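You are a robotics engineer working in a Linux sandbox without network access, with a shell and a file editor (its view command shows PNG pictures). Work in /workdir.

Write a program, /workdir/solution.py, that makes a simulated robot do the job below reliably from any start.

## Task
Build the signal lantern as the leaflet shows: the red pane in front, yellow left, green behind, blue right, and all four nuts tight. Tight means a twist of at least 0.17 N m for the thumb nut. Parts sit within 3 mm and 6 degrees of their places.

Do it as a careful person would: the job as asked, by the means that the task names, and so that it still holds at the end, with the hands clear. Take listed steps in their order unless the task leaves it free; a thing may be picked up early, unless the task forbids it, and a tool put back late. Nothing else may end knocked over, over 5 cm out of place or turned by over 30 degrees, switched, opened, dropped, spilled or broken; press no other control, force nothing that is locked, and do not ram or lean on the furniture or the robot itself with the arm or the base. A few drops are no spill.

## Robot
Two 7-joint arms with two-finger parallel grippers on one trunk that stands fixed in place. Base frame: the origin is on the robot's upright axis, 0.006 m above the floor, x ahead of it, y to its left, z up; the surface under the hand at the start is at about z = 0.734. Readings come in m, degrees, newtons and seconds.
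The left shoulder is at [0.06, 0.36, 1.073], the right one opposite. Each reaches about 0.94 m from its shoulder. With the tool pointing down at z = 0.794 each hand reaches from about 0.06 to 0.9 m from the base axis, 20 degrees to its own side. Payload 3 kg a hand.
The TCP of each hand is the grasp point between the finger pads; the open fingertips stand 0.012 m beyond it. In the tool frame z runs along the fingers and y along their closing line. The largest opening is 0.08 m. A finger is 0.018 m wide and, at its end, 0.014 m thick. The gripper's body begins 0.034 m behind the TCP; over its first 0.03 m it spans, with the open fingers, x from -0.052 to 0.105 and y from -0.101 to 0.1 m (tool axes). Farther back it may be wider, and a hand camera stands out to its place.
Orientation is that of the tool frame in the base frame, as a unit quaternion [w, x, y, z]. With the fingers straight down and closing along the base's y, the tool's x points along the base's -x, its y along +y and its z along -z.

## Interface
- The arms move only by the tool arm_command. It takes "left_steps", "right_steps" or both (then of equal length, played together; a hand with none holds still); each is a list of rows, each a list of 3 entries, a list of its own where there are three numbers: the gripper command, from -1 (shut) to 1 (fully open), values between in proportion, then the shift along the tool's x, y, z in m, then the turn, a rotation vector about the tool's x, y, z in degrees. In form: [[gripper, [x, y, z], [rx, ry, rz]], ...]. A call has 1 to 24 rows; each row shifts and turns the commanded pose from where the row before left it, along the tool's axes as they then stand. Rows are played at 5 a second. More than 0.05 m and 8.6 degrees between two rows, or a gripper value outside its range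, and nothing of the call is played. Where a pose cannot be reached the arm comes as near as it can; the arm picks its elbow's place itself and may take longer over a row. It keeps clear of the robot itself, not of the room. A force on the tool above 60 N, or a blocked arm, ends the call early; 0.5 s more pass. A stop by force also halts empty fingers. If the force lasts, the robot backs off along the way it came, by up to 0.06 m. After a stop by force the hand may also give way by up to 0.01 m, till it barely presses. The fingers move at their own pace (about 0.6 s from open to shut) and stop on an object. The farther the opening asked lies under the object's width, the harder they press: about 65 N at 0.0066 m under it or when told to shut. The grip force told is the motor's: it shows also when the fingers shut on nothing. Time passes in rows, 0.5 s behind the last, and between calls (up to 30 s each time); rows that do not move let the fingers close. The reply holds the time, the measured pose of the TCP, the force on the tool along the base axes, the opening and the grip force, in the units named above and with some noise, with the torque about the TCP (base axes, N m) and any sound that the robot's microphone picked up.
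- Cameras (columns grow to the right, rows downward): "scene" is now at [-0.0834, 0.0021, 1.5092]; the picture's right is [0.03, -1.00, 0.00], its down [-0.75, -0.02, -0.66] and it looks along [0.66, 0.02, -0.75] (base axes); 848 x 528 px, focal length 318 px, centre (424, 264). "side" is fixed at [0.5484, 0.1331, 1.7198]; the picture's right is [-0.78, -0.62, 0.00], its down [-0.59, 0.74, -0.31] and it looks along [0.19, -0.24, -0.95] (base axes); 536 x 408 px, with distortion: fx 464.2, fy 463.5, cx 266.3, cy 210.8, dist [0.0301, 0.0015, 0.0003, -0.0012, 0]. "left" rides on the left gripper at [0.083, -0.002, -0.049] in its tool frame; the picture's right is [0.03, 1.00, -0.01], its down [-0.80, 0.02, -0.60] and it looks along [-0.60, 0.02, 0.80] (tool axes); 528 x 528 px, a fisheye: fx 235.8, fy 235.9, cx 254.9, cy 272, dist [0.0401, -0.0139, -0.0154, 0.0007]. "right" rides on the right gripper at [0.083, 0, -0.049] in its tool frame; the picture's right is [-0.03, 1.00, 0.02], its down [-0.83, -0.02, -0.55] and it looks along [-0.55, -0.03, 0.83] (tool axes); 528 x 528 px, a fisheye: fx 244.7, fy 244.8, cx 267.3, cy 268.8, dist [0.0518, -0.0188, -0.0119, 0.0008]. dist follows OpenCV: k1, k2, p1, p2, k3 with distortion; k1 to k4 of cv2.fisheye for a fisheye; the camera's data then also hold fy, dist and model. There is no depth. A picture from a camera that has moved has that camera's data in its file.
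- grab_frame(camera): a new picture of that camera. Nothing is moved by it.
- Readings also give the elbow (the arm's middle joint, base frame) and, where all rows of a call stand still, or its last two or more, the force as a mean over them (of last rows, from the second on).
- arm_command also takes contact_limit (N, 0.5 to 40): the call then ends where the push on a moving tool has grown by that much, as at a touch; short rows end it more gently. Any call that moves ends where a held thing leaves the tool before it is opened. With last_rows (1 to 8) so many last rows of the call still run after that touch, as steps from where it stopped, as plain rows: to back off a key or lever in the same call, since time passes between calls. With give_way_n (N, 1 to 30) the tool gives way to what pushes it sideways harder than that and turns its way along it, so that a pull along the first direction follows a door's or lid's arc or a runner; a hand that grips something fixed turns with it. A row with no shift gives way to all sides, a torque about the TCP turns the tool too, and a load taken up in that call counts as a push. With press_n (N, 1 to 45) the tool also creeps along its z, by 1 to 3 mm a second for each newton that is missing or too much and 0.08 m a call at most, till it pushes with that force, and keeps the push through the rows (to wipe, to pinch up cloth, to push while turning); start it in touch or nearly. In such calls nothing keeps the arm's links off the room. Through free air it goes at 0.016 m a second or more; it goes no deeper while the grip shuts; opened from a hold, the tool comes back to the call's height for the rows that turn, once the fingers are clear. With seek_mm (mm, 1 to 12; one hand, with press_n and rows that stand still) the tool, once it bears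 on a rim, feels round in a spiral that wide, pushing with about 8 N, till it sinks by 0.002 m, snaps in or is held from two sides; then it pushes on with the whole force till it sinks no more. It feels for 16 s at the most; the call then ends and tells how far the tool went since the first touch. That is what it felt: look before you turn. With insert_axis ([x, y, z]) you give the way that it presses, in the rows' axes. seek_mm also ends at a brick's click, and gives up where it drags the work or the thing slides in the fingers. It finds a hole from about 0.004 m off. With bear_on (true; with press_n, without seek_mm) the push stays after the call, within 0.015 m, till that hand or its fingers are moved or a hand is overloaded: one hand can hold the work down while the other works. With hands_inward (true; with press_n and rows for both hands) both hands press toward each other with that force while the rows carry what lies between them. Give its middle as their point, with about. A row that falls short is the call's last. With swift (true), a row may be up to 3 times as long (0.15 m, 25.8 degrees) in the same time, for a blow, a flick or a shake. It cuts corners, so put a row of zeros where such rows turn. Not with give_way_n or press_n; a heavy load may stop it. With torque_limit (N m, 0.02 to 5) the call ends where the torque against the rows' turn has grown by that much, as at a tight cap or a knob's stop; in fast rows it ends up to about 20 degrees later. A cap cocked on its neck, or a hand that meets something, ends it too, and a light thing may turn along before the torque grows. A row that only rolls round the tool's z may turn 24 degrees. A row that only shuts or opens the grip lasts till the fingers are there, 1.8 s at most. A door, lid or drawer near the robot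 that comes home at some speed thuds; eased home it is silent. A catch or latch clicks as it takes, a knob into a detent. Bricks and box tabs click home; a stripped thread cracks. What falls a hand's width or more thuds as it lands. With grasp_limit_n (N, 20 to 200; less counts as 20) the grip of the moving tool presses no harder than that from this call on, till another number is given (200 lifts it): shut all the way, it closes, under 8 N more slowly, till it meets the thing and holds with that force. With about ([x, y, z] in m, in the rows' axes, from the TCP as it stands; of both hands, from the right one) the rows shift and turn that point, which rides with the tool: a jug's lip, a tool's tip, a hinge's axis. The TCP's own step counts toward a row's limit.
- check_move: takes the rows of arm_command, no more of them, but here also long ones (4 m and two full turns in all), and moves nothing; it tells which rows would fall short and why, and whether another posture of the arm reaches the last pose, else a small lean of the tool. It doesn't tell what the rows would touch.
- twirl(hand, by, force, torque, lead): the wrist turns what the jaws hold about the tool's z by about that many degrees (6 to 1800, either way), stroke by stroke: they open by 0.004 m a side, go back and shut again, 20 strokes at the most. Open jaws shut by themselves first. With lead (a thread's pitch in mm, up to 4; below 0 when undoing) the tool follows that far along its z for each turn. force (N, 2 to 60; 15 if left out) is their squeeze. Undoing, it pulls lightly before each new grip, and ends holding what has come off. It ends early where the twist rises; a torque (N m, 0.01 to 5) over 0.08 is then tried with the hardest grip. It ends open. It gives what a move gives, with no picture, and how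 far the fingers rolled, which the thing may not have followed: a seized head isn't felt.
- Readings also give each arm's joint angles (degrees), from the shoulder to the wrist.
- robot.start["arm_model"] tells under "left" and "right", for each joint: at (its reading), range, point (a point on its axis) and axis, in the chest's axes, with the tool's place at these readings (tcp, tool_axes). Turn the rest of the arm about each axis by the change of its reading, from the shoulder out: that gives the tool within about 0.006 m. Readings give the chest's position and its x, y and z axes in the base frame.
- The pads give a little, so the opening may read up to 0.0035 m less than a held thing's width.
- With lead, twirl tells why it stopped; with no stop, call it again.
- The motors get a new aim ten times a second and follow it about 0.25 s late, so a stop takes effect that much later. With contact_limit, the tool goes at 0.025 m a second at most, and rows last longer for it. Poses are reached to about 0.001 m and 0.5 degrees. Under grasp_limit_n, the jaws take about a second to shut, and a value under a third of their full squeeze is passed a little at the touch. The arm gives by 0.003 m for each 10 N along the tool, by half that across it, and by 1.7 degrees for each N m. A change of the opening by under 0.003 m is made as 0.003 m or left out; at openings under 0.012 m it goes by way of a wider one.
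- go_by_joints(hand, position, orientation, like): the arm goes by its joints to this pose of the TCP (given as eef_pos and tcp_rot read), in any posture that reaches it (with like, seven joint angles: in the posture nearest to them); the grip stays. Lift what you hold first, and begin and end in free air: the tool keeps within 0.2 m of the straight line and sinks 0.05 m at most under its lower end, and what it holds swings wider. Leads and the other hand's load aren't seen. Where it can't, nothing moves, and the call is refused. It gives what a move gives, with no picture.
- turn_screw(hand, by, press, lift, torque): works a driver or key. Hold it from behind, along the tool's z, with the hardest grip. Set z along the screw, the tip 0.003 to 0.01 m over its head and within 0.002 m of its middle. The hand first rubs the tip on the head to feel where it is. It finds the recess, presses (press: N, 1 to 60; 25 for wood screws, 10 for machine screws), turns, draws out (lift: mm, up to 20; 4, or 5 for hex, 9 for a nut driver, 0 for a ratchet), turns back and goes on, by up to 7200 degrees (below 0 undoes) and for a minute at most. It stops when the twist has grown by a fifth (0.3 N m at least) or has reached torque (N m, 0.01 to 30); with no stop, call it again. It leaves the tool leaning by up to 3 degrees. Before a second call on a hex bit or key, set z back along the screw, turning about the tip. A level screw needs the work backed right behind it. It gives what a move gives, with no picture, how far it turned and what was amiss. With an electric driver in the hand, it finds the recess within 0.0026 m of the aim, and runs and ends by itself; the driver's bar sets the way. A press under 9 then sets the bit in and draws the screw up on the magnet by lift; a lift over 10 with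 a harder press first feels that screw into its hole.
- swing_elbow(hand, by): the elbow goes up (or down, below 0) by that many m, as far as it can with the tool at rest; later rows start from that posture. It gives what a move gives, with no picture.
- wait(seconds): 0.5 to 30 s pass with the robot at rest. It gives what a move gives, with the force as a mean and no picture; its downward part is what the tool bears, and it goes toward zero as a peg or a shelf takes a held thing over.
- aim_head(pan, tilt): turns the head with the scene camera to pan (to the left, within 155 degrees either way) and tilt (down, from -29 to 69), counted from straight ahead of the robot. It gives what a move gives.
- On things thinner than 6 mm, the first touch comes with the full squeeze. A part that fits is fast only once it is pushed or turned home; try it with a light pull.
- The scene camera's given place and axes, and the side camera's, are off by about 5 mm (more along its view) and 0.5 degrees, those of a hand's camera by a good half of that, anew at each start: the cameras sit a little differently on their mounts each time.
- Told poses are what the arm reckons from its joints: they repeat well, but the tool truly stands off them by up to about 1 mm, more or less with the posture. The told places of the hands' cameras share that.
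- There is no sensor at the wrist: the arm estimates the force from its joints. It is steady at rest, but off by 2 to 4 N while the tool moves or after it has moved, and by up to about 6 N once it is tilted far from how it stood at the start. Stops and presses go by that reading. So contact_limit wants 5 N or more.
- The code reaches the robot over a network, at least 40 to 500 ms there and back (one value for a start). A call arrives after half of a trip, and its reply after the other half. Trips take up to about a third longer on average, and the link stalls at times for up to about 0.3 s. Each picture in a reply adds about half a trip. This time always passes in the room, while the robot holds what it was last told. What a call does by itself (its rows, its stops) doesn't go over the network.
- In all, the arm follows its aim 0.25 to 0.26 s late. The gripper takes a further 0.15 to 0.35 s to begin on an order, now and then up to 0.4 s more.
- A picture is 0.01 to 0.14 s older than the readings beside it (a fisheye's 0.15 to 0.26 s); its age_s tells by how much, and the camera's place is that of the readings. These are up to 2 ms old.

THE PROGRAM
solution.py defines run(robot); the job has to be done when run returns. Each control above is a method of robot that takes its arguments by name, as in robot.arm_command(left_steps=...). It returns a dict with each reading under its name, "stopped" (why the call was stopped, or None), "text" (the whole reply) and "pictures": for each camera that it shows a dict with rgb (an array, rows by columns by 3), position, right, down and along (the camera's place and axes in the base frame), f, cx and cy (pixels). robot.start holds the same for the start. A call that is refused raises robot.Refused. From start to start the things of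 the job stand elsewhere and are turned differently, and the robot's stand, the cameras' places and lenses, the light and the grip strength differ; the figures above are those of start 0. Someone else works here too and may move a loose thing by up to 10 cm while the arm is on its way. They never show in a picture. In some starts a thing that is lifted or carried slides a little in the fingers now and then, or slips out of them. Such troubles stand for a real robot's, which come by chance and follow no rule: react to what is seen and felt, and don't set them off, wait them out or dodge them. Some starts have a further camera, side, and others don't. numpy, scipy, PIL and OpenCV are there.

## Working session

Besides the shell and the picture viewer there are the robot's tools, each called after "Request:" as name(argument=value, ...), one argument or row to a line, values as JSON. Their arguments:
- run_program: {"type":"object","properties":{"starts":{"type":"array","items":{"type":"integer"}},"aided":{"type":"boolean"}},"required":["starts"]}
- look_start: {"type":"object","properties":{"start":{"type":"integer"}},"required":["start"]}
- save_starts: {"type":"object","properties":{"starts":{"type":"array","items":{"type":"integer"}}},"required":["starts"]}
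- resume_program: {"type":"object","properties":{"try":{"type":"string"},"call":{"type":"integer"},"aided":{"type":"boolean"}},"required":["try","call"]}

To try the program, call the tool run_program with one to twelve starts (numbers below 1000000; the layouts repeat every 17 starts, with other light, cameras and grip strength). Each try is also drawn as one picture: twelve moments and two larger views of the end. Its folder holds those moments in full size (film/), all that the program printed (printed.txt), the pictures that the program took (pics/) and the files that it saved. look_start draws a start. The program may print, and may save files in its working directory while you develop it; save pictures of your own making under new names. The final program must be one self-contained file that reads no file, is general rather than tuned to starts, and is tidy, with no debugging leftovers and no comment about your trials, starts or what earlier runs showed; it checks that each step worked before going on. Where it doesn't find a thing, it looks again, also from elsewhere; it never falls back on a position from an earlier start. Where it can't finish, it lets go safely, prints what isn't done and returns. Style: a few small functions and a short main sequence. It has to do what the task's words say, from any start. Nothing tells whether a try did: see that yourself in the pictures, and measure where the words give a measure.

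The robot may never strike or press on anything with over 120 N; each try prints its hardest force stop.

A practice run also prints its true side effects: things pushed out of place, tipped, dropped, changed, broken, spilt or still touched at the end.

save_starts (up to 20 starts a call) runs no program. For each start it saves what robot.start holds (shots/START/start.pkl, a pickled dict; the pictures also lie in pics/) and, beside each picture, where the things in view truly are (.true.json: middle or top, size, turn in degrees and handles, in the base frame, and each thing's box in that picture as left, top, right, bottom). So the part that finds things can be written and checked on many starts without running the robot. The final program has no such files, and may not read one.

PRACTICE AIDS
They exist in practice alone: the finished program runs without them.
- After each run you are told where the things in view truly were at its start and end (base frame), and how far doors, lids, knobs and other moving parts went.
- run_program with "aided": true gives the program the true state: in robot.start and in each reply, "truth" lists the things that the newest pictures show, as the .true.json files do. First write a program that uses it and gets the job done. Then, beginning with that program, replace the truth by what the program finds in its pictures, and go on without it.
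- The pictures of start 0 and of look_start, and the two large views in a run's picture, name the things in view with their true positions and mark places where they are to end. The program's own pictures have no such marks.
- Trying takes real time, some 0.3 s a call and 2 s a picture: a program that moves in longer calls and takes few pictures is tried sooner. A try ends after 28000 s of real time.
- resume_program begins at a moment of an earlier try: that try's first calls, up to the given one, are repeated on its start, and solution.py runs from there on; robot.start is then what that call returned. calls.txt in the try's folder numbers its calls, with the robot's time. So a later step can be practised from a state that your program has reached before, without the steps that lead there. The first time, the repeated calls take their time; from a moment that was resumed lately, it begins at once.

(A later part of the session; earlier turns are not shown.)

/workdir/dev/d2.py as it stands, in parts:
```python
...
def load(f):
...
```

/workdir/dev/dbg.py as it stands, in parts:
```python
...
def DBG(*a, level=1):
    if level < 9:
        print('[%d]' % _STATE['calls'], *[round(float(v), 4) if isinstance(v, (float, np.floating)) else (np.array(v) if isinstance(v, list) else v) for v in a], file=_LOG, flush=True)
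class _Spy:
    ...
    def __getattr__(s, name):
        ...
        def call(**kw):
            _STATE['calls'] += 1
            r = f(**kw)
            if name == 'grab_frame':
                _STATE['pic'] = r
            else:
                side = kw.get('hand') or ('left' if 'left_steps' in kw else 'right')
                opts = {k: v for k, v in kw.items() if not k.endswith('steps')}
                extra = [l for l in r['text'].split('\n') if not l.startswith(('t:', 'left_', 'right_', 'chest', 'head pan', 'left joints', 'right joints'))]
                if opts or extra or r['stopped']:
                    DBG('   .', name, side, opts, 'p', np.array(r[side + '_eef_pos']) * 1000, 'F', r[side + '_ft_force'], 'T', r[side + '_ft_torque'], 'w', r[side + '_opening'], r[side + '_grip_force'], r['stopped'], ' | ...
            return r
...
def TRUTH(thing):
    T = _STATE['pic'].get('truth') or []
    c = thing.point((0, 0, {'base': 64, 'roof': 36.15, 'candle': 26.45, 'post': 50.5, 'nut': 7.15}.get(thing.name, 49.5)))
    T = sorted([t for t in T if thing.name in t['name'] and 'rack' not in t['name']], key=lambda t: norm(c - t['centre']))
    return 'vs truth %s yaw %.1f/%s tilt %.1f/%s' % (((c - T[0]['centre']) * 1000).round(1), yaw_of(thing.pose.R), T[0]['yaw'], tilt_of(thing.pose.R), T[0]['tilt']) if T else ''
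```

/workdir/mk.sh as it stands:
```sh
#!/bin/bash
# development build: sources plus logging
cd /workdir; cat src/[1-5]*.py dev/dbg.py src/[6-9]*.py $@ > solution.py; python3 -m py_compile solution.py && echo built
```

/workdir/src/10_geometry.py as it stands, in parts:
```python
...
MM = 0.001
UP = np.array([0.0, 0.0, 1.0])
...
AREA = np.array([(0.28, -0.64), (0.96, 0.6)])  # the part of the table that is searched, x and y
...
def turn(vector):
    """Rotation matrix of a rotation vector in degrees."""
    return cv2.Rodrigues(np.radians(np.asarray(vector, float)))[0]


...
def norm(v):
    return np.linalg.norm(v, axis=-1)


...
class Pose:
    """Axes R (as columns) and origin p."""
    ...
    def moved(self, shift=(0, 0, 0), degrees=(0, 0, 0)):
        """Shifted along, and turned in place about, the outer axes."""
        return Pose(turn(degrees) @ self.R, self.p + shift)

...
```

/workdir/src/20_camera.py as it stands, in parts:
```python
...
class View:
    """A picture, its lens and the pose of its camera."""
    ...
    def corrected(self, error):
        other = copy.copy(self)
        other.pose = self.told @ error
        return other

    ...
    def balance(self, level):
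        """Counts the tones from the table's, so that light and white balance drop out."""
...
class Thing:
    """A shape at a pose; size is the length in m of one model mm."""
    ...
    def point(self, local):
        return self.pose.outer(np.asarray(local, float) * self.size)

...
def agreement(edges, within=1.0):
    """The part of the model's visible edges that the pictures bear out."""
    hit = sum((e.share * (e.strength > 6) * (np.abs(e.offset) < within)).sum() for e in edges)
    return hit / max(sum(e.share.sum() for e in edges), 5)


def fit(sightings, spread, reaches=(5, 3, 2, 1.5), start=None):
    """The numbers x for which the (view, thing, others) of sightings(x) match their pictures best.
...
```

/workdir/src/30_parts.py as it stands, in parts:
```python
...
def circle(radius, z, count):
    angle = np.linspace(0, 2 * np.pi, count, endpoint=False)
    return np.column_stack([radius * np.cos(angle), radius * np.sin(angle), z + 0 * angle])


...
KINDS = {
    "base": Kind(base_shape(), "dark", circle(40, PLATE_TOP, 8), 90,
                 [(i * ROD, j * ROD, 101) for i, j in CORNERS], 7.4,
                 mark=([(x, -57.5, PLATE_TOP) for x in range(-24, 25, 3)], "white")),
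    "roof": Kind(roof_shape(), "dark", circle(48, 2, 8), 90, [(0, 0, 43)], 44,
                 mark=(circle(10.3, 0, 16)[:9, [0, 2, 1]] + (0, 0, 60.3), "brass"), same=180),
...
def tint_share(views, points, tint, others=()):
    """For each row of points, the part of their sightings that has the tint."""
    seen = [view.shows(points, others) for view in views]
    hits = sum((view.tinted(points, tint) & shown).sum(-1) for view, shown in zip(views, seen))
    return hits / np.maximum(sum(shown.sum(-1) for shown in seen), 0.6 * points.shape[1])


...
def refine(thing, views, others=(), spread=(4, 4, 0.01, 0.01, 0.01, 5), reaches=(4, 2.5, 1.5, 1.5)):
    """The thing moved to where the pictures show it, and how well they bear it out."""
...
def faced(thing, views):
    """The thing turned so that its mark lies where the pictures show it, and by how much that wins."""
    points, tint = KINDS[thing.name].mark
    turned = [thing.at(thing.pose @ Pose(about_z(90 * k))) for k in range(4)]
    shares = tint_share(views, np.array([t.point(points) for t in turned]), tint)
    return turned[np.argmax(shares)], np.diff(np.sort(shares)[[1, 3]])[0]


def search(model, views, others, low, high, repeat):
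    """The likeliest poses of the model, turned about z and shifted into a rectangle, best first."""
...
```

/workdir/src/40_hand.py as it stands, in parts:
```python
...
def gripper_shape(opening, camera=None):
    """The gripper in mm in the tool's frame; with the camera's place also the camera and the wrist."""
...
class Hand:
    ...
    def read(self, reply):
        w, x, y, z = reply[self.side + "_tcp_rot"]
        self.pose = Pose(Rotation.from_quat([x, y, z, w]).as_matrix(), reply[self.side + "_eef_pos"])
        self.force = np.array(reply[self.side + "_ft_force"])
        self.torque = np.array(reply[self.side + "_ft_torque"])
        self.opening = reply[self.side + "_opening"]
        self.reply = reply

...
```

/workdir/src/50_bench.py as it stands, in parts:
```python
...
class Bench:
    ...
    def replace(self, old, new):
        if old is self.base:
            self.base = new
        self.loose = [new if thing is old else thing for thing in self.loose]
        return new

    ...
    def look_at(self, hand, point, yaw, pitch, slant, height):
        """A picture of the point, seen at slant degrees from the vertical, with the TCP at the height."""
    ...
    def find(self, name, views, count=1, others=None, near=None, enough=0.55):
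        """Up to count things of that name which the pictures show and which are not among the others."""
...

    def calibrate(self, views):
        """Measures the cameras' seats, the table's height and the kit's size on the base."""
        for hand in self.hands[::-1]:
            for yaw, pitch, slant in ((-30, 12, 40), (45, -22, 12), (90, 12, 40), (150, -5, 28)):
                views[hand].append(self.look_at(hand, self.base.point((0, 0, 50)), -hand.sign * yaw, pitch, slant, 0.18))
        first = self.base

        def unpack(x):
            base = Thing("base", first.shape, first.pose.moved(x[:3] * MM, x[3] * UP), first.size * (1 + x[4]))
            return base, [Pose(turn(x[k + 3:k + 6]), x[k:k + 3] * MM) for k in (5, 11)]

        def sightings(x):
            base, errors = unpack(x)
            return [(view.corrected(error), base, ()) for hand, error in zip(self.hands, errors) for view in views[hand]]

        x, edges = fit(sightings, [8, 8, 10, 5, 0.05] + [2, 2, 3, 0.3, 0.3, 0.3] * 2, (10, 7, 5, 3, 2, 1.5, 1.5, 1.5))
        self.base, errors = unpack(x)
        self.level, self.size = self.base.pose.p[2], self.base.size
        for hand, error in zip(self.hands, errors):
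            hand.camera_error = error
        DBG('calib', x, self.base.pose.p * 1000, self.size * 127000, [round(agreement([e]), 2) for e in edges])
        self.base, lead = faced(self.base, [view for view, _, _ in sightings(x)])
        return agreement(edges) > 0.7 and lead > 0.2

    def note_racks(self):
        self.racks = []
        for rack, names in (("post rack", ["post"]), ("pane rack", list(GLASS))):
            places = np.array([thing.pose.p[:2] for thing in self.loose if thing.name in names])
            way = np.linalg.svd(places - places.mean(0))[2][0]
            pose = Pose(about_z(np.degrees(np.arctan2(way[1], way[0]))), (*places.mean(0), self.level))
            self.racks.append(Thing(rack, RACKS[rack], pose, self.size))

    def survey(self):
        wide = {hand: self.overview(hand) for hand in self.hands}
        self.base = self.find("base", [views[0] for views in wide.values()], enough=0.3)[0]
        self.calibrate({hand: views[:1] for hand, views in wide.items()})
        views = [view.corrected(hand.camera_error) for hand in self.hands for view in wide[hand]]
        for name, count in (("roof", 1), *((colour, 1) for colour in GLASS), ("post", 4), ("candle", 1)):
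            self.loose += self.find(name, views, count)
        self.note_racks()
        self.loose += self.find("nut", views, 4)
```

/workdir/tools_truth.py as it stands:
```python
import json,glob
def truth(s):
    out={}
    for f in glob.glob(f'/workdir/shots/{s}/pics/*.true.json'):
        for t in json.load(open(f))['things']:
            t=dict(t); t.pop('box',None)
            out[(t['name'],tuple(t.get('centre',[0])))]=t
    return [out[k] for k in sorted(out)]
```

View /workdir/pics/a.png

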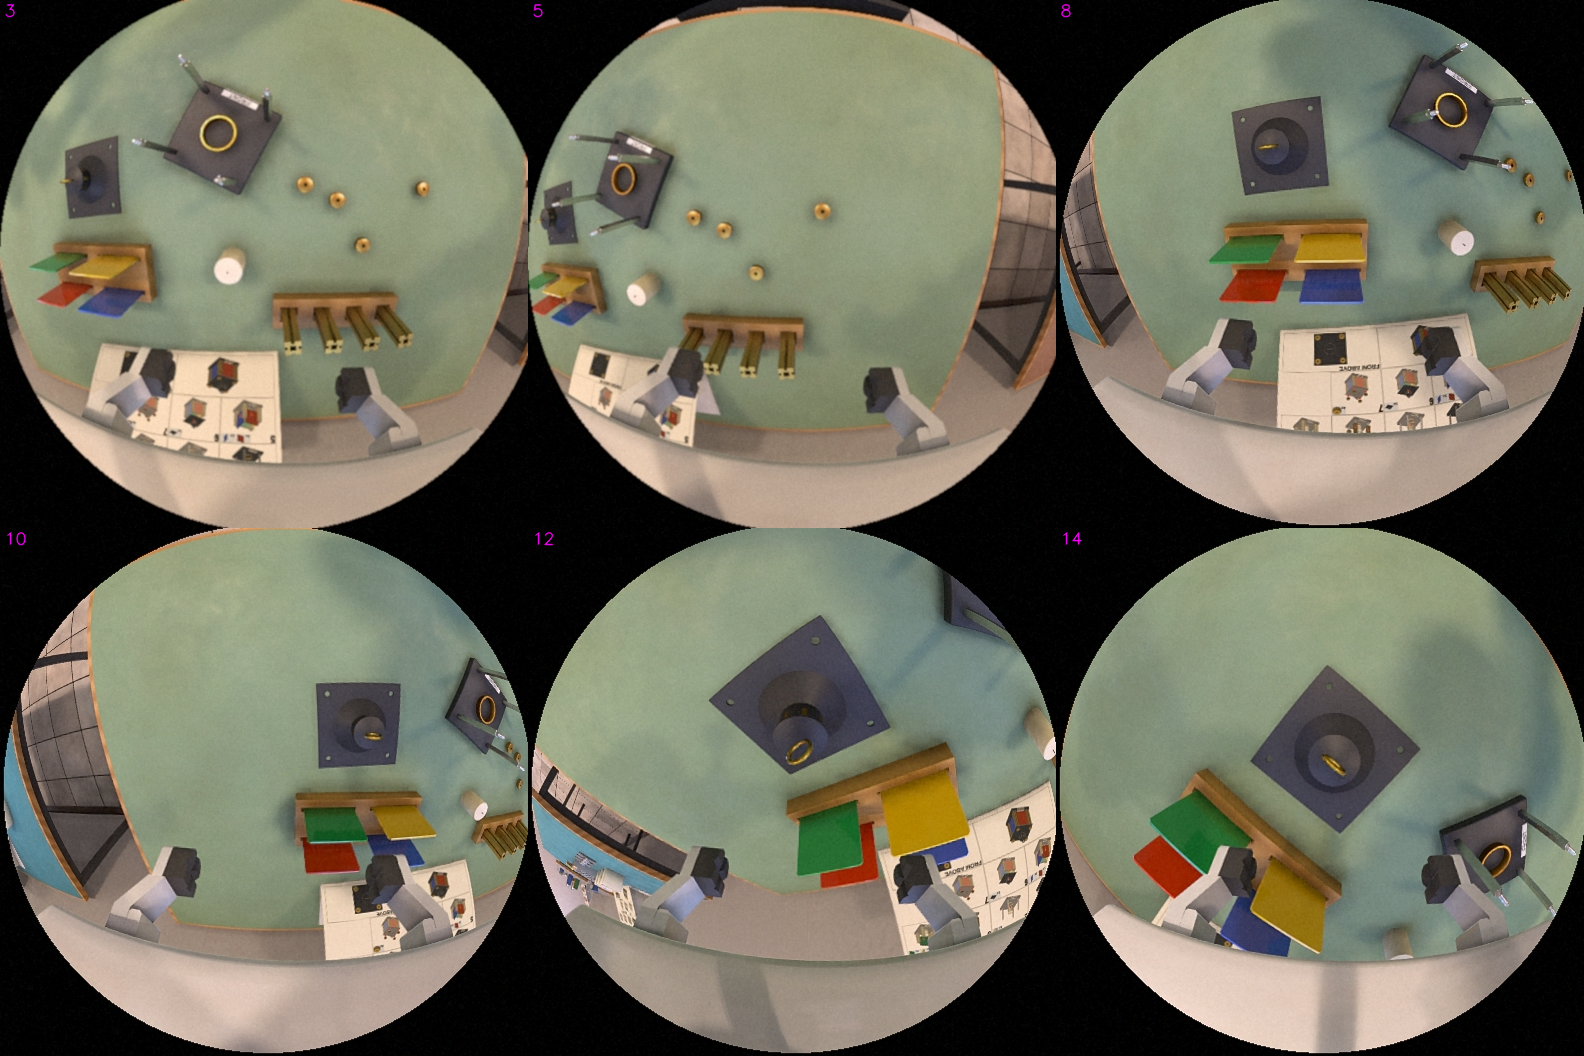

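```bash
cd /workdir && cat > dev/t9.py <<'EOF'
exec(open('/workdir/dev/d2.py').read())
def rot_of(q): return Rotation.from_quat([q[1], q[2], q[3], q[0]]).as_matrix()
def mkview(p,w=80):
    v=View(p); v.tool=Pose(rot_of(p['q']),p['p']); v.hand=Thing('hand',gripper_shape(w),v.tool); return v
for f in sorted(glob.glob('runs/007_start*/pics.pkl'))[int(sys.argv[1])::2]:
    s=int(f.split('start')[1].split('/')[0]); P=pickle.load(open(f,'rb')); T=truth(s%17)
    b=[t for t in T if 'base' in t['name']][0]
    V=[mkview(p) for k,p in P.items() if k!='scene']
    for v in V: v.balance(.74)
    t0=time.time(); out=[]
    model=Thing('base',KINDS['base'].shape,Pose(None,[0,0,.74]),MM)
    for v in V:
        R=[]
        for sc,th,_ in search(model,[v],[],*AREA,90)[:6]:
            th,ag=refine(th,[v],(),(6,6,12,.01,.01,5),(6,4,2.5,1.5,1.5))
            ring=tint_share([v],th.point(circle(22.8,26,16))[None],'brass')[0]
            R.append((ag,ring,norm(th.pose.p[:2]-b['centre'][:2])<.03))
        g=max([r for r in R if r[2]],default=(0,0)); w=max([r for r in R if not r[2]],default=(0,0))
        out.append('%.2f/%.2f (%.2f/%.2f)'%(g[0],g[1],w[0],w[1]))
    print(s,' | '.join(out),'%.0fs'%(time.time()-t0),flush=True)
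EOF
(python3 dev/t9.py 0 & python3 dev/t9.py 1; wait) 2>&1 | sort
```

```text
102 0.90/0.06 (0.26/0.00) | 0.91/0.00 (0.29/0.00) | 0.86/0.00 (0.40/0.06) | 0.84/0.00 (0.36/0.12) 8s
104 0.84/1.00 (0.43/0.00) | 0.81/0.69 (0.38/0.00) | 0.86/1.00 (0.57/0.00) | 0.82/0.88 (0.39/0.06) 11s
105 0.85/1.00 (0.28/0.00) | 0.89/0.94 (0.22/0.12) | 0.86/1.00 (0.42/0.06) | 0.87/0.75 (0.48/0.00) 6s
106 0.80/0.88 (0.43/0.00) | 0.87/1.00 (0.54/0.00) | 0.82/0.88 (0.41/0.19) | 0.84/0.69 (0.41/0.12) 8s
107 0.83/0.69 (0.23/0.00) | 0.74/0.75 (0.35/0.00) | 0.85/1.00 (0.40/0.06) | 0.88/1.00 (0.34/0.00) 7s
108 0.80/0.50 (0.37/0.12) | 0.79/0.44 (0.31/0.00) | 0.78/0.69 (0.41/0.06) | 0.83/0.44 (0.31/0.12) 8s
110 0.85/1.00 (0.45/0.00) | 0.85/0.75 (0.18/0.06) | 0.83/1.00 (0.35/0.06) | 0.85/0.56 (0.42/0.19) 8s
113 0.83/0.12 (0.43/0.00) | 0.90/0.06 (0.49/0.00) | 0.82/0.06 (0.46/0.00) | 0.85/0.00 (0.43/0.10) 9s
114 0.85/0.75 (0.39/0.00) | 0.80/0.06 (0.31/0.00) | 0.86/0.88 (0.28/0.06) | 0.86/0.44 (0.25/0.06) 8s
115 0.79/0.44 (0.43/0.00) | 0.80/1.00 (0.32/0.50) | 0.84/0.81 (0.43/0.06) | 0.79/0.44 (0.33/0.06) 10s
116 0.86/0.75 (0.47/0.00) | 0.88/0.69 (0.35/0.00) | 0.92/0.75 (0.32/0.06) | 0.87/0.50 (0.41/0.00) 9s
117 0.87/1.00 (0.34/0.00) | 0.87/0.50 (0.22/0.06) | 0.88/1.00 (0.48/0.06) | 0.95/0.38 (0.42/0.00) 8s
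```

```bash
cd /workdir && python3 - <<'EOF'
import re
s=open('src/50_bench.py').read()
a=s.index('    def calibrate(self, views):'); b=s.index('    def note_racks')
s=s[:a]+'''    def find_base(self, views):
        """Each picture is fitted alone, as the table's height and the kit's size are not yet known."""
        fits = [refine(thing, [view], (), (6, 6, 12, 0.01, 0.01, 5), (6, 4, 2.5, 1.5, 1.5))
                for view in views for _, thing, _ in search(self.model("base"), [view], (), *AREA, 90)[:5]]
        base, score = max(fits, key=lambda entry: entry[1], default=(None, 0))
        self.base = base if score > 0.65 else None
        return self.base is not None

    def calibrate(self, views):
        """Measures the cameras' seats, the table's height and the kit's size on the base."""
        first, x = self.base, None

        def unpack(x):
            base = Thing("base", first.shape, first.pose.moved(x[:3] * MM, x[3] * UP), first.size * (1 + x[4]))
            return base, [Pose(turn(x[k + 3:k + 6]), x[k:k + 3] * MM) for k in (5, 11)]

        def sightings(x):
            base, errors = unpack(x)
            return [(view.corrected(error), base, ()) for hand, error in zip(self.hands, errors) for view in views[hand]]

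        for hand in (None, *self.hands[::-1]):
            for yaw, pitch, slant in ((-30, 12, 40), (45, -22, 12), (90, 12, 40), (150, -5, 28)) if hand else ():
                views[hand].append(self.look_at(hand, self.base.point((0, 0, 50)), -hand.sign * yaw, pitch, slant, 0.18))
            x, edges = fit(sightings, [8, 8, 15, 5, 0.05] + [2, 2, 3, 0.3, 0.3, 0.3] * 2, (10, 7, 5, 3, 2, 1.5, 1.5), x)
            self.base, errors = unpack(x)
            self.level, self.size = self.base.pose.p[2], self.base.size
            DBG('calib', x, self.base.pose.p * 1000, self.size * 127000, [round(agreement([e]), 2) for e in edges], TRUTH(self.base))
        for hand, error in zip(self.hands, errors):
            hand.camera_error = error
        self.base, lead = faced(self.base, [view for view, _, _ in sightings(x)])
        DBG('faced', lead, TRUTH(self.base))
        return agreement(edges) > 0.7 and lead > 0.2

'''+s[b:]
s=s.replace('''        self.base = self.find("base", [views[0] for views in wide.values()], enough=0.3)[0]
''','''        self.find_base([views[0] for views in wide.values()])
''')
open('src/50_bench.py','w').write(s)
s=open('dev/dbg.py').read()
s=s.replace("r['stopped'], ' | '.join(extra))","' | '.join(extra).replace('the force on the tool changed by as much as was asked; the commanded pose now lies on the row\\'s line, as far along as the tool got', 'TOUCH'))")
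open('dev/dbg.py','w').write(s)
EOF
./mk.sh
```

```text
built
```

Request:
run_program(
  starts=[9],
  aided=true,
)

```text
start 9: the program ran to its end; ended at 518 s after 298 calls; force stops 0; side effects: lantern post2 is still touched; picture: runs/009_start9/film.png
truly, at the start (base frame, m): lantern base middle [0.541, 0.04, 0.81], turned -112.0 degrees; lantern candle middle [0.732, 0.075, 0.77], turned -8.0 degrees; corner post middle [0.794, 0.342, 0.802], turned -78.0 degrees; corner post middle [0.8, 0.286, 0.802], turned -172.0 degrees; corner post middle [0.805, 0.23, 0.802], turned 96.0 degrees; corner post middle [0.81, 0.174, 0.802], turned -78.0 degrees; blue pane middle [0.803, -0.12, 0.801], turned 93.0 degrees; red pane middle [0.81, -0.238, 0.801], turned 93.0 degrees; green pane middle [0.749, -0.242, 0.801], turned 93.0 degrees; yellow pane middle [0.742, -0.124, 0.801], turned 93.0 degrees; lantern roof middle [0.611, -0.204, 0.78], turned 96.0 degrees; thumb nut middle [0.618, 0.224, 0.75], turned 40.0 degrees; thumb nut middle [0.602, 0.172, 0.75], turned -87.0 degrees; thumb nut middle [0.682, 0.279, 0.75], turned -2.0 degrees; thumb nut middle [0.573, 0.371, 0.75], turned -60.0 degrees; pane rack middle [0.776, -0.181, 0.755], turned -87.0 degrees
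truly, at the end (base frame, m): lantern base middle [0.501, -0.014, 0.81], turned -90.0 degrees; lantern candle middle [0.495, -0.072, 0.779], turned -16.0 degrees; corner post middle [0.454, 0.001, 0.812], turned -130.0 degrees; corner post middle [0.601, 0.251, 0.753], turned -114.0 degrees; corner post middle [0.422, 0.6, 1.006], turned 145.0 degrees; corner post middle [0.551, -0.05, 0.812], turned -90.0 degrees; blue pane middle [0.806, -0.114, 0.801], turned 100.0 degrees; red pane middle [0.824, -0.232, 0.801], turned 99.0 degrees; green pane middle [0.766, -0.241, 0.801], turned 99.0 degrees; yellow pane middle [0.503, 0.028, 0.808], turned -3.0 degrees; lantern roof middle [0.501, -0.013, 0.904], turned 89.0 degrees; thumb nut middle [0.667, 0.318, 0.75], turned 140.0 degrees; thumb nut middle [0.627, 0.17, 0.75], turned -148.0 degrees; thumb nut middle [0.682, 0.279, 0.75], turned -2.0 degrees; thumb nut middle [0.573, 0.371, 0.75], turned -60.0 degrees
```

```bash
cd /workdir && cut -c1-210 runs/009_start9/log.txt | head -120
```

```text
[10] calib [ -5.677  -5.371 -16.96   -0.201   0.054  -0.592  -1.216  -1.791   0.103  -0.14    0.105   1.062   1.501   1.768  -0.216  -0.009   0.026] [542.149  39.906 744.338] 133.9092 [0.87 0.84] vs truth [ 1.1
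[18] calib [ -6.542  -4.722 -18.607  -0.292   0.058   0.03   -1.632  -1.658   0.115  -0.118   0.192   0.712   1.276   2.423  -0.052   0.018   0.109] [541.285  40.554 742.691] 134.3688 [0.86 0.84 0.85 0.91 0.88 
[27] calib [ -6.607  -4.631 -18.526  -0.353   0.06    0.588  -1.496  -3.082   0.025  -0.16    0.189   0.853   1.374   1.856  -0.069  -0.021   0.119] [541.219  40.645 742.772] 134.6562 [0.87 0.91 0.89 0.91 0.85 
[27] faced 0.9824 vs truth [0.2 0.6 0.6] yaw -112.2/-112.0 tilt 0.0/0
[27] cand roof 0.98 [ 0.611 -0.204  0.743] 6
[27] cand red 0.79 [ 0.81  -0.238  0.749] 94
[27] cand yellow 0.66 [ 0.747 -0.122  0.749] 100
[27] cand yellow 0.48 [0.776 0.207 0.749] 95
[27] cand yellow 0.35 [0.806 0.202 0.749] 96
[27] cand green 0.8 [ 0.749 -0.241  0.749] 94
[27] cand blue 0.84 [ 0.803 -0.119  0.749] 94
[27] cand blue 0.55 [ 0.776 -0.111  0.749] 52
[27] cand post 0.81 [0.81  0.174 0.749] 10
[27] cand post 0.76 [0.8   0.287 0.749] 75
[27] cand post 0.76 [0.793 0.341 0.749] 85
[27] cand post 0.76 [0.807 0.229 0.749] 50
[27] cand post 0.54 [0.777 0.29  0.749] -1
[27] cand post 0.54 [ 0.731 -0.114  0.749] 1
[27] cand post 0.45 [ 0.727 -0.09   0.749] 84
[27] cand post 0.44 [0.772 0.341 0.749] 7
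[27] cand post 0.37 [ 0.753 -0.09   0.749] 0
[27] cand post 0.31 [ 0.753 -0.089  0.749] 15
[27] cand candle 0.96 [0.732 0.075 0.743] 0
[27] cand candle 0.66 [0.93  0.151 0.743] 0
[27] cand nut 0.95 [0.601 0.173 0.743] 0
[27] cand nut 0.93 [0.573 0.372 0.743] 0
[27] cand nut 0.93 [0.682 0.279 0.743] 0
[27] cand nut 0.92 [0.617 0.225 0.743] 0
[27] take base left (np.float64(-112.1622392870778), np.float64(-30.011391678493567)) 0.0 0.1679
[29] seen [-0.069 -0.392 -0.   ] 0.9337 vs truth [0.1 0.3 0.6] yaw -112.1/-112.0 tilt 0.0/0
[32]    . arm_command left {'contact_limit': 7} p [571.  -25.7 849.9] F [-1.9  1.4  0.5] T [-0.1  -0.16  0.19] w 0.0234 0.1 
[33]    . arm_command left {'grasp_limit_n': 40} p [570.1 -25.5 849. ] F [-1.   1.7 -1.9] T [-0.11 -0.15  0.28] w 0.0083 44.9 
[34]    . arm_command left {'grasp_limit_n': 40} p [570.1 -25.5 849. ] F [-1.6  1.8 -3. ] T [-0.12 -0.1   0.25] w 0.0083 45.7 
[35] held base [-0.255  0.599  0.222 -0.006  0.019 -0.197] 0.8961 vs truth [ 0.4 -0.3  0.4] yaw -111.9/-112.0 tilt 0.0/0
[36]    . arm_command left {'contact_limit': 30} p [570.7 -26.  874.1] F [ -0.5   1.9 -14.7] T [-0.61 -0.41 -0.12] w 0.0083 35.3 
[37] held base [ 0.947  0.084  0.778 -0.043 -0.696 -0.569] 0.2475 vs truth [1.8 6.4 9.5] yaw -111.1/-112.0 tilt 1.8/11
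[39]    . arm_command left {'contact_limit': 15} p [550.8 -54.6 862.8] F [-0.8 -2.3 -7.7] T [ 0.08 -0.09  0.19] w 0.0083 34.2 stopped in row 9 (left hand): TOUCH
[43] base [ 2.212 -1.293  0.001] -2.7627 0.283 vs truth [ 1.2 12.7  0.6] yaw -92.8/-90.0 tilt 0.0/0
[43] take candle left (np.float64(-74.99916984807527), np.float64(-7.026104919282318)) 0.0 0.0722
[45] seen [ 0.273 -0.574  0.   ] 0.9716 vs truth [ 0.5 -0.5  0.8] yaw -0.0/-8.0 tilt 0.0/0
[48]    . arm_command left {'contact_limit': 7} p [731.8  75.3 788.2] F [0.7 1.8 0.6] T [-0.11  0.11  0.21] w 0.0563 0.1 
[49]    . arm_command left {'grasp_limit_n': 40} p [731.8  75.4 788.3] F [0.7 1.8 0.6] T [-0.15  0.1   0.17] w 0.0405 35.1 
[50]    . arm_command left {'grasp_limit_n': 40} p [731.8  75.4 788.3] F [0.6 1.7 0.9] T [-0.13  0.08  0.17] w 0.0405 35.1 
[51] held candle [ 0.264 -0.061 -0.716  0.177 -0.607  0.048] 0.8679 vs truth [ 0.4 -0.5  1.5] yaw -0.0/-9.0 tilt 0.6/0
[52]    . arm_command left {'contact_limit': 30} p [732.4  75.1 817.1] F [-0.6  1.1 -1.8] T [-0.02  0.03 -0.07] w 0.0405 34.7 
[53] held candle [ 0.63  -0.199  0.037  0.342 -0.045  0.133] 0.8562 vs truth [0.5 0.7 1.3] yaw -0.2/-9.0 tilt 0.8/0
[55] held candle [-0.453  0.093 -0.472 -0.344  0.752 -0.025] 0.6897 vs truth [0.2 0.3 1.5] yaw -17.9/-26.0 tilt 0.9/1
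[55] base [-0.069  1.989 -0.03 ] -0.1972 0.1866 vs truth [ 1.1 14.7  0.6] yaw -93.0/-90.0 tilt 0.0/0
[57] held candle [ 0.055  0.107  0.186 -0.32  -0.059 -0.047] 0.7263 vs truth [-0.1  0.   1.8] yaw -17.9/-26.0 tilt 0.3/0
[57] base [-0.565  1.022 -0.109] 1.9189 0.2478 vs truth [ 0.6 15.7  0.5] yaw -91.0/-90.0 tilt 0.0/0
[61] settled [-0.024 -0.227  0.088] [-1.4  0.7 -1.8]
[62]    . arm_command left {'contact_limit': 7} p [501.8   1.9 816.8] F [-0.6  0.7  0.2] T [0.03 0.04 0.1 ] w 0.0405 35.4 stopped in row 5 (left hand): TOUCH
[62] entered False [ 0.576 -0.427 15.723]
[63] held candle [ 0.056 -0.148  0.038  0.132 -0.148  0.058] 0.7642 vs truth [0.  0.3 1.3] yaw -16.1/-25.0 tilt 0.3/0
[63] base [-0.503  0.25  -0.085] 0.6303 0.2769 vs truth [ 0.1 16.   0.4] yaw -90.4/-90.0 tilt 0.0/0
[66] fitted vs truth [ -0.9   1.  -14.5] yaw -15.4/-25.0 tilt 0.0/0
[66] take post left (np.float64(-80.04473076969447), np.float64(-21.130094434311417)) 0.0 0.0337
[68] seen [ 0.129  0.181 -0.   ] 0.8971 vs truth [0.4 0.3 0.7] yaw 12.0/-78.0 tilt 0.0/0
[71]    . arm_command left {'contact_limit': 7} p [809.9 175.  842.9] F [-0.4  0.1  1.1] T [0.03 0.03 0.18] w 0.0383 0.0 
[72]    . arm_command left {'grasp_limit_n': 40} p [810.  175.1 842.7] F [-0.3 -0.3  0.9] T [0.07 0.02 0.18] w 0.0225 34.7 
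[73]    . arm_command left {'grasp_limit_n': 40} p [810.  175.1 842.7] F [-0.2 -0.2  1.1] T [0.05 0.02 0.18] w 0.0225 35.1 
[74] held post [ 0.155 -0.166  0.377  0.063  0.639 -0.051] 0.6115 vs truth [0.1 0.9 0.3] yaw 12.1/-78.0 tilt 0.6/0
[75]    . arm_command left {'contact_limit': 30} p [809.9 175.1 871.1] F [-0.2  1.3 -1.2] T [ 0.    0.1  -0.04] w 0.0225 34.9 
[76] held post [-0.128  0.233  0.082  0.013 -0.046  0.033] 0.7657 vs truth [0.2 0.7 0.6] yaw 12.0/-78.0 tilt 0.5/0
[78] held post [ 0.231 -0.345 -0.285  0.107 -0.643  0.003] 0.9772 vs truth [0.8 0.5 0.2] yaw -0.2/-90.0 tilt 0.7/1
[78] base [0.35  0.008 0.08 ] -0.1043 0.3334 vs truth [ 0.4 16.   0.5] yaw -90.5/-90.0 tilt 0.0/0
[80] held post [-0.118  0.067  0.027 -0.055  0.004  0.037] 0.9583 vs truth [0.1 0.7 0.2] yaw -0.3/-90.0 tilt 0.2/0
[80] base [-0.232  0.003  0.064] 0.1876 0.3183 vs truth [ 0.2 16.   0.6] yaw -90.3/-90.0 tilt 0.0/0
[83] settled [ 0.204 -0.011  0.004] [ 0.5  2.2 -0.8]
[84]    . arm_command left {'contact_limit': 7} p [551.9 -48.8 966.5] F [ 0.5  0.3 -0.3] T [0.15 0.09 0.11] w 0.0225 34.0 
[84] entered True [  0.004  -0.211 116.152]
[85]    . arm_command left {'contact_limit': 10} p [551.1 -48.3 894.3] F [-0.7  1.2 -0.6] T [-0.05  0.11  0.2 ] w 0.0225 35.3 
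[86]    . arm_command left {'contact_limit': 10} p [551.3 -48.9 852.7] F [0.4 1.5 0.8] T [-0.05  0.12  0.23] w 0.0225 34.6 
[86] down True [-0.596 -0.311  2.352]
[87]    . arm_command left {'contact_limit': 7} p [551.3 -48.9 852.8] F [0.2 1.8 1. ] T [-0.08  0.12  0.24] w 0.0225 34.8 stopped in row 5 (left hand): TOUCH
[87] home False [-0.596 -0.311  2.452]
[88] held post [0.08  0.138 0.007 0.112 0.236 0.001] 0.8938 vs truth [0.3 0.7 0.6] yaw -0.3/-90.0 tilt 0.4/0
[88] base [-0.18  -0.52  -0.034] -0.1855 0.206 vs truth [ 0.  15.5  0.5] yaw -90.5/-90.0 tilt 0.0/0
[91] fitted vs truth [ 0.6  0.  -1.9] yaw -0.5/-90.0 tilt 0.0/0
[91] take post left (np.float64(-105.2278226331245), np.float64(-54.57621609215849)) 0.0 0.0625
[93] seen [-1.517 -0.337  0.   ] 0.7488 vs truth [-1.   0.4  0.7] yaw 88.4/-172.0 tilt 0.0/0
[96]    . arm_command left {'contact_limit': 7} p [798.4 286.  843.4] F [0.6 1.7 0.9] T [-0.1   0.11  0.24] w 0.038 0.1 
[97]    . arm_command left {'grasp_limit_n': 40} p [798.7 286.2 843.6] F [0.7 1.9 1.2] T [-0.06  0.07  0.21] w 0.0225 34.3 
[98]    . arm_command left {'grasp_limit_n': 40} p [798.7 286.2 843.6] F [0.8 1.9 0.7] T [-0.08  0.08  0.22] w 0.0225 35.1 
[99] held post [ 0.26  -0.092  0.348  0.039 -0.128 -0.018] 0.4551 vs truth [-0.1  0.6  0.3] yaw 88.5/178.0 tilt 0.1/0
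[100]    . arm_command left {'contact_limit': 30} p [798.9 286.7 871.1] F [-0.7  0.9 -1.6] T [ 0.03  0.   -0.05] w 0.0225 34.3 
[101] held post [-0.462 -0.182 -0.32  -0.326  2.239  0.003] 0.7274 vs truth [0.1 2.2 0.2] yaw 88.5/178.0 tilt 2.1/0
[103] held post [ 0.537  0.002  0.069  0.134 -2.438 -0.014] 0.9569 vs truth [-0.5  0.8  0.8] yaw 89.5/179.0 tilt 2.5/3
[103] base [-1.525 -0.012 -0.003] -1.9125 0.3027 vs truth [-1.5 15.4  0.5] yaw -92.4/-90.0 tilt 0.0/0
[105] held post [-0.291 -0.091  0.349 -0.054  0.08   0.003] 0.9557 vs truth [0.4 0.4 0.4] yaw 87.7/178.0 tilt 0.2/0
[105] base [ 0.049 -1.004 -0.006] -0.0304 0.316 vs truth [-1.5 14.4  0.5] yaw -92.5/-90.0 tilt 0.0/0
[111] settled [ 0.044 -0.058  0.02 ] [ 0.1  1.3 -0.3]
[112]    . arm_command left {'contact_limit': 7} p [552.9  48.7 967.3] F [-0.1  1.7  0.4] T [-0.05  0.08  0.14] w 0.0225 34.9 
[112] entered True [  0.144  -0.258 115.867]
[113]    . arm_command left {'contact_limit': 10} p [552.9  49.1 955.9] F [0.  1.  0.2] T [0.07 0.1  0.13] w 0.0225 34.8 stopped in row 7 (left hand): TOUCH
[113] down False [  0.144   0.142 104.467]
[114] held post [ 0.083 -0.02  -0.216  0.138  0.052 -0.003] 0.9651 vs truth [-0.3  0.8  0.8] yaw 87.7/178.0 tilt 0.5/0
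[114] base [-0.105  0.028 -0.003] -0.0195 0.2777 vs truth [-1.6 14.5  0.5] yaw -92.5/-90.0 tilt 0.0/0
[115]    . arm_command left {} p [552.9  49.2 956. ] F [-1.1  0.8  0.1] T [ 0.02 -0.05  0.18] w 0.0304 0.0 heard: thud
[117] fitted vs truth [ 1.6 99.2 -1.9] yaw 87.5/-90.0 tilt 0.0/0
[117] take post left (np.float64(-5.083139630980078), np.float64(41.380778696670006)) 0.0 0.0736
[119] seen [0.923 0.727 0.   ] 0.8869 vs truth [-0.3  0.   0.7] yaw 100.7/-78.0 tilt 0.0/0
[122]    . arm_command left {'contact_limit': 7} p [793.6 341.4 844.6] F [-0.4  1.8  0.1] T [-0.14  0.07  0.28] w 0.038 0.0 
[123]    . arm_command left {'grasp_limit_n': 40} p [793.6 341.5 844.7] F [-0.5  2.  -0.1] T [-0.16  0.05  0.28] w 0.0225 34.9 
[124]    . arm_command left {'grasp_limit_n': 40} p [793.6 341.5 844.7] F [-0.8  1.8  0. ] T [-0.14  0.03  0.27] w 0.0225 35.1 
[125] held post [ 0.219 -0.559  0.084 -0.032  0.725 -0.034] 0.7219 vs truth [-1.   0.3  0.6] yaw 100.8/-79.0 tilt 0.7/0
[126]    . arm_command left {'contact_limit': 30} p [793.3 341.7 872.3] F [-0.1  2.1 -1.3] T [-0.12  0.1  -0.06] w 0.0225 35.5 
[127] held post [-0.008 -0.049  0.005 -0.011 -0.702  0.032] 0.9403 vs truth [-0.7 -0.4  1.2] yaw 100.7/-79.0 tilt 0.0/0
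[129] held post [ 0.161  0.136 -0.003  0.106  0.001  0.016] 0.9541 vs truth [0.5 0.9 0.5] yaw -2.5/178.0 tilt 0.1/0
[129] base [ 1.598 -3.798  0.078] 2.0126 0.4763 vs truth [ 0.  10.7  0.6] yaw -90.5/-90.0 tilt 0.0/0
[131] held post [ 0.191 -0.013  0.003 -0.02   0.045  0.017] 0.9541 vs truth [-0.4  0.6  0.5] yaw -0.6/180.0 tilt 0.1/0
[131] base [-0.369 -0.232  0.069] 0.0458 0.4435 vs truth [-0.3 10.4  0.7] yaw -90.4/-90.0 tilt 0.0/0
[134] settled [-0.195 -0.121  0.212] [-0.5  1.4 -0.2]
[135]    . arm_command left {'contact_limit': 7} p [449.6 -54.8 970.9] F [-0.1  1.   5.6] T [0.21 0.22 0.14] w 0.0225 34.4 
[135] entered True [  0.305  -0.221 118.559]
[136]    . arm_command left {'contact_limit': 10} p [449.6 -54.8 970.9] F [-0.4 -0.2  0.7] T [0.1  0.15 0.12] w 0.0225 34.8 stopped in row 3 (left hand): TOUCH
[136] down False [  0.305  -0.221 118.559]
[137] held post [-0.107 -0.198 -0.083 -0.018 -0.058 -0.012] 0.9695 vs truth [0.4 0.6 0.9] yaw -0.5/180.0 tilt 0.1/0
[137] base [ 0.151 -0.243  0.08 ] -0.1177 0.4622 vs truth [-0.2 10.2  0.7] yaw -90.5/-90.0 tilt 0.0/0
[140] fitted vs truth [ -4.7 -55.3  -1.7] yaw -0.5/-130.0 tilt 0.0/0
```

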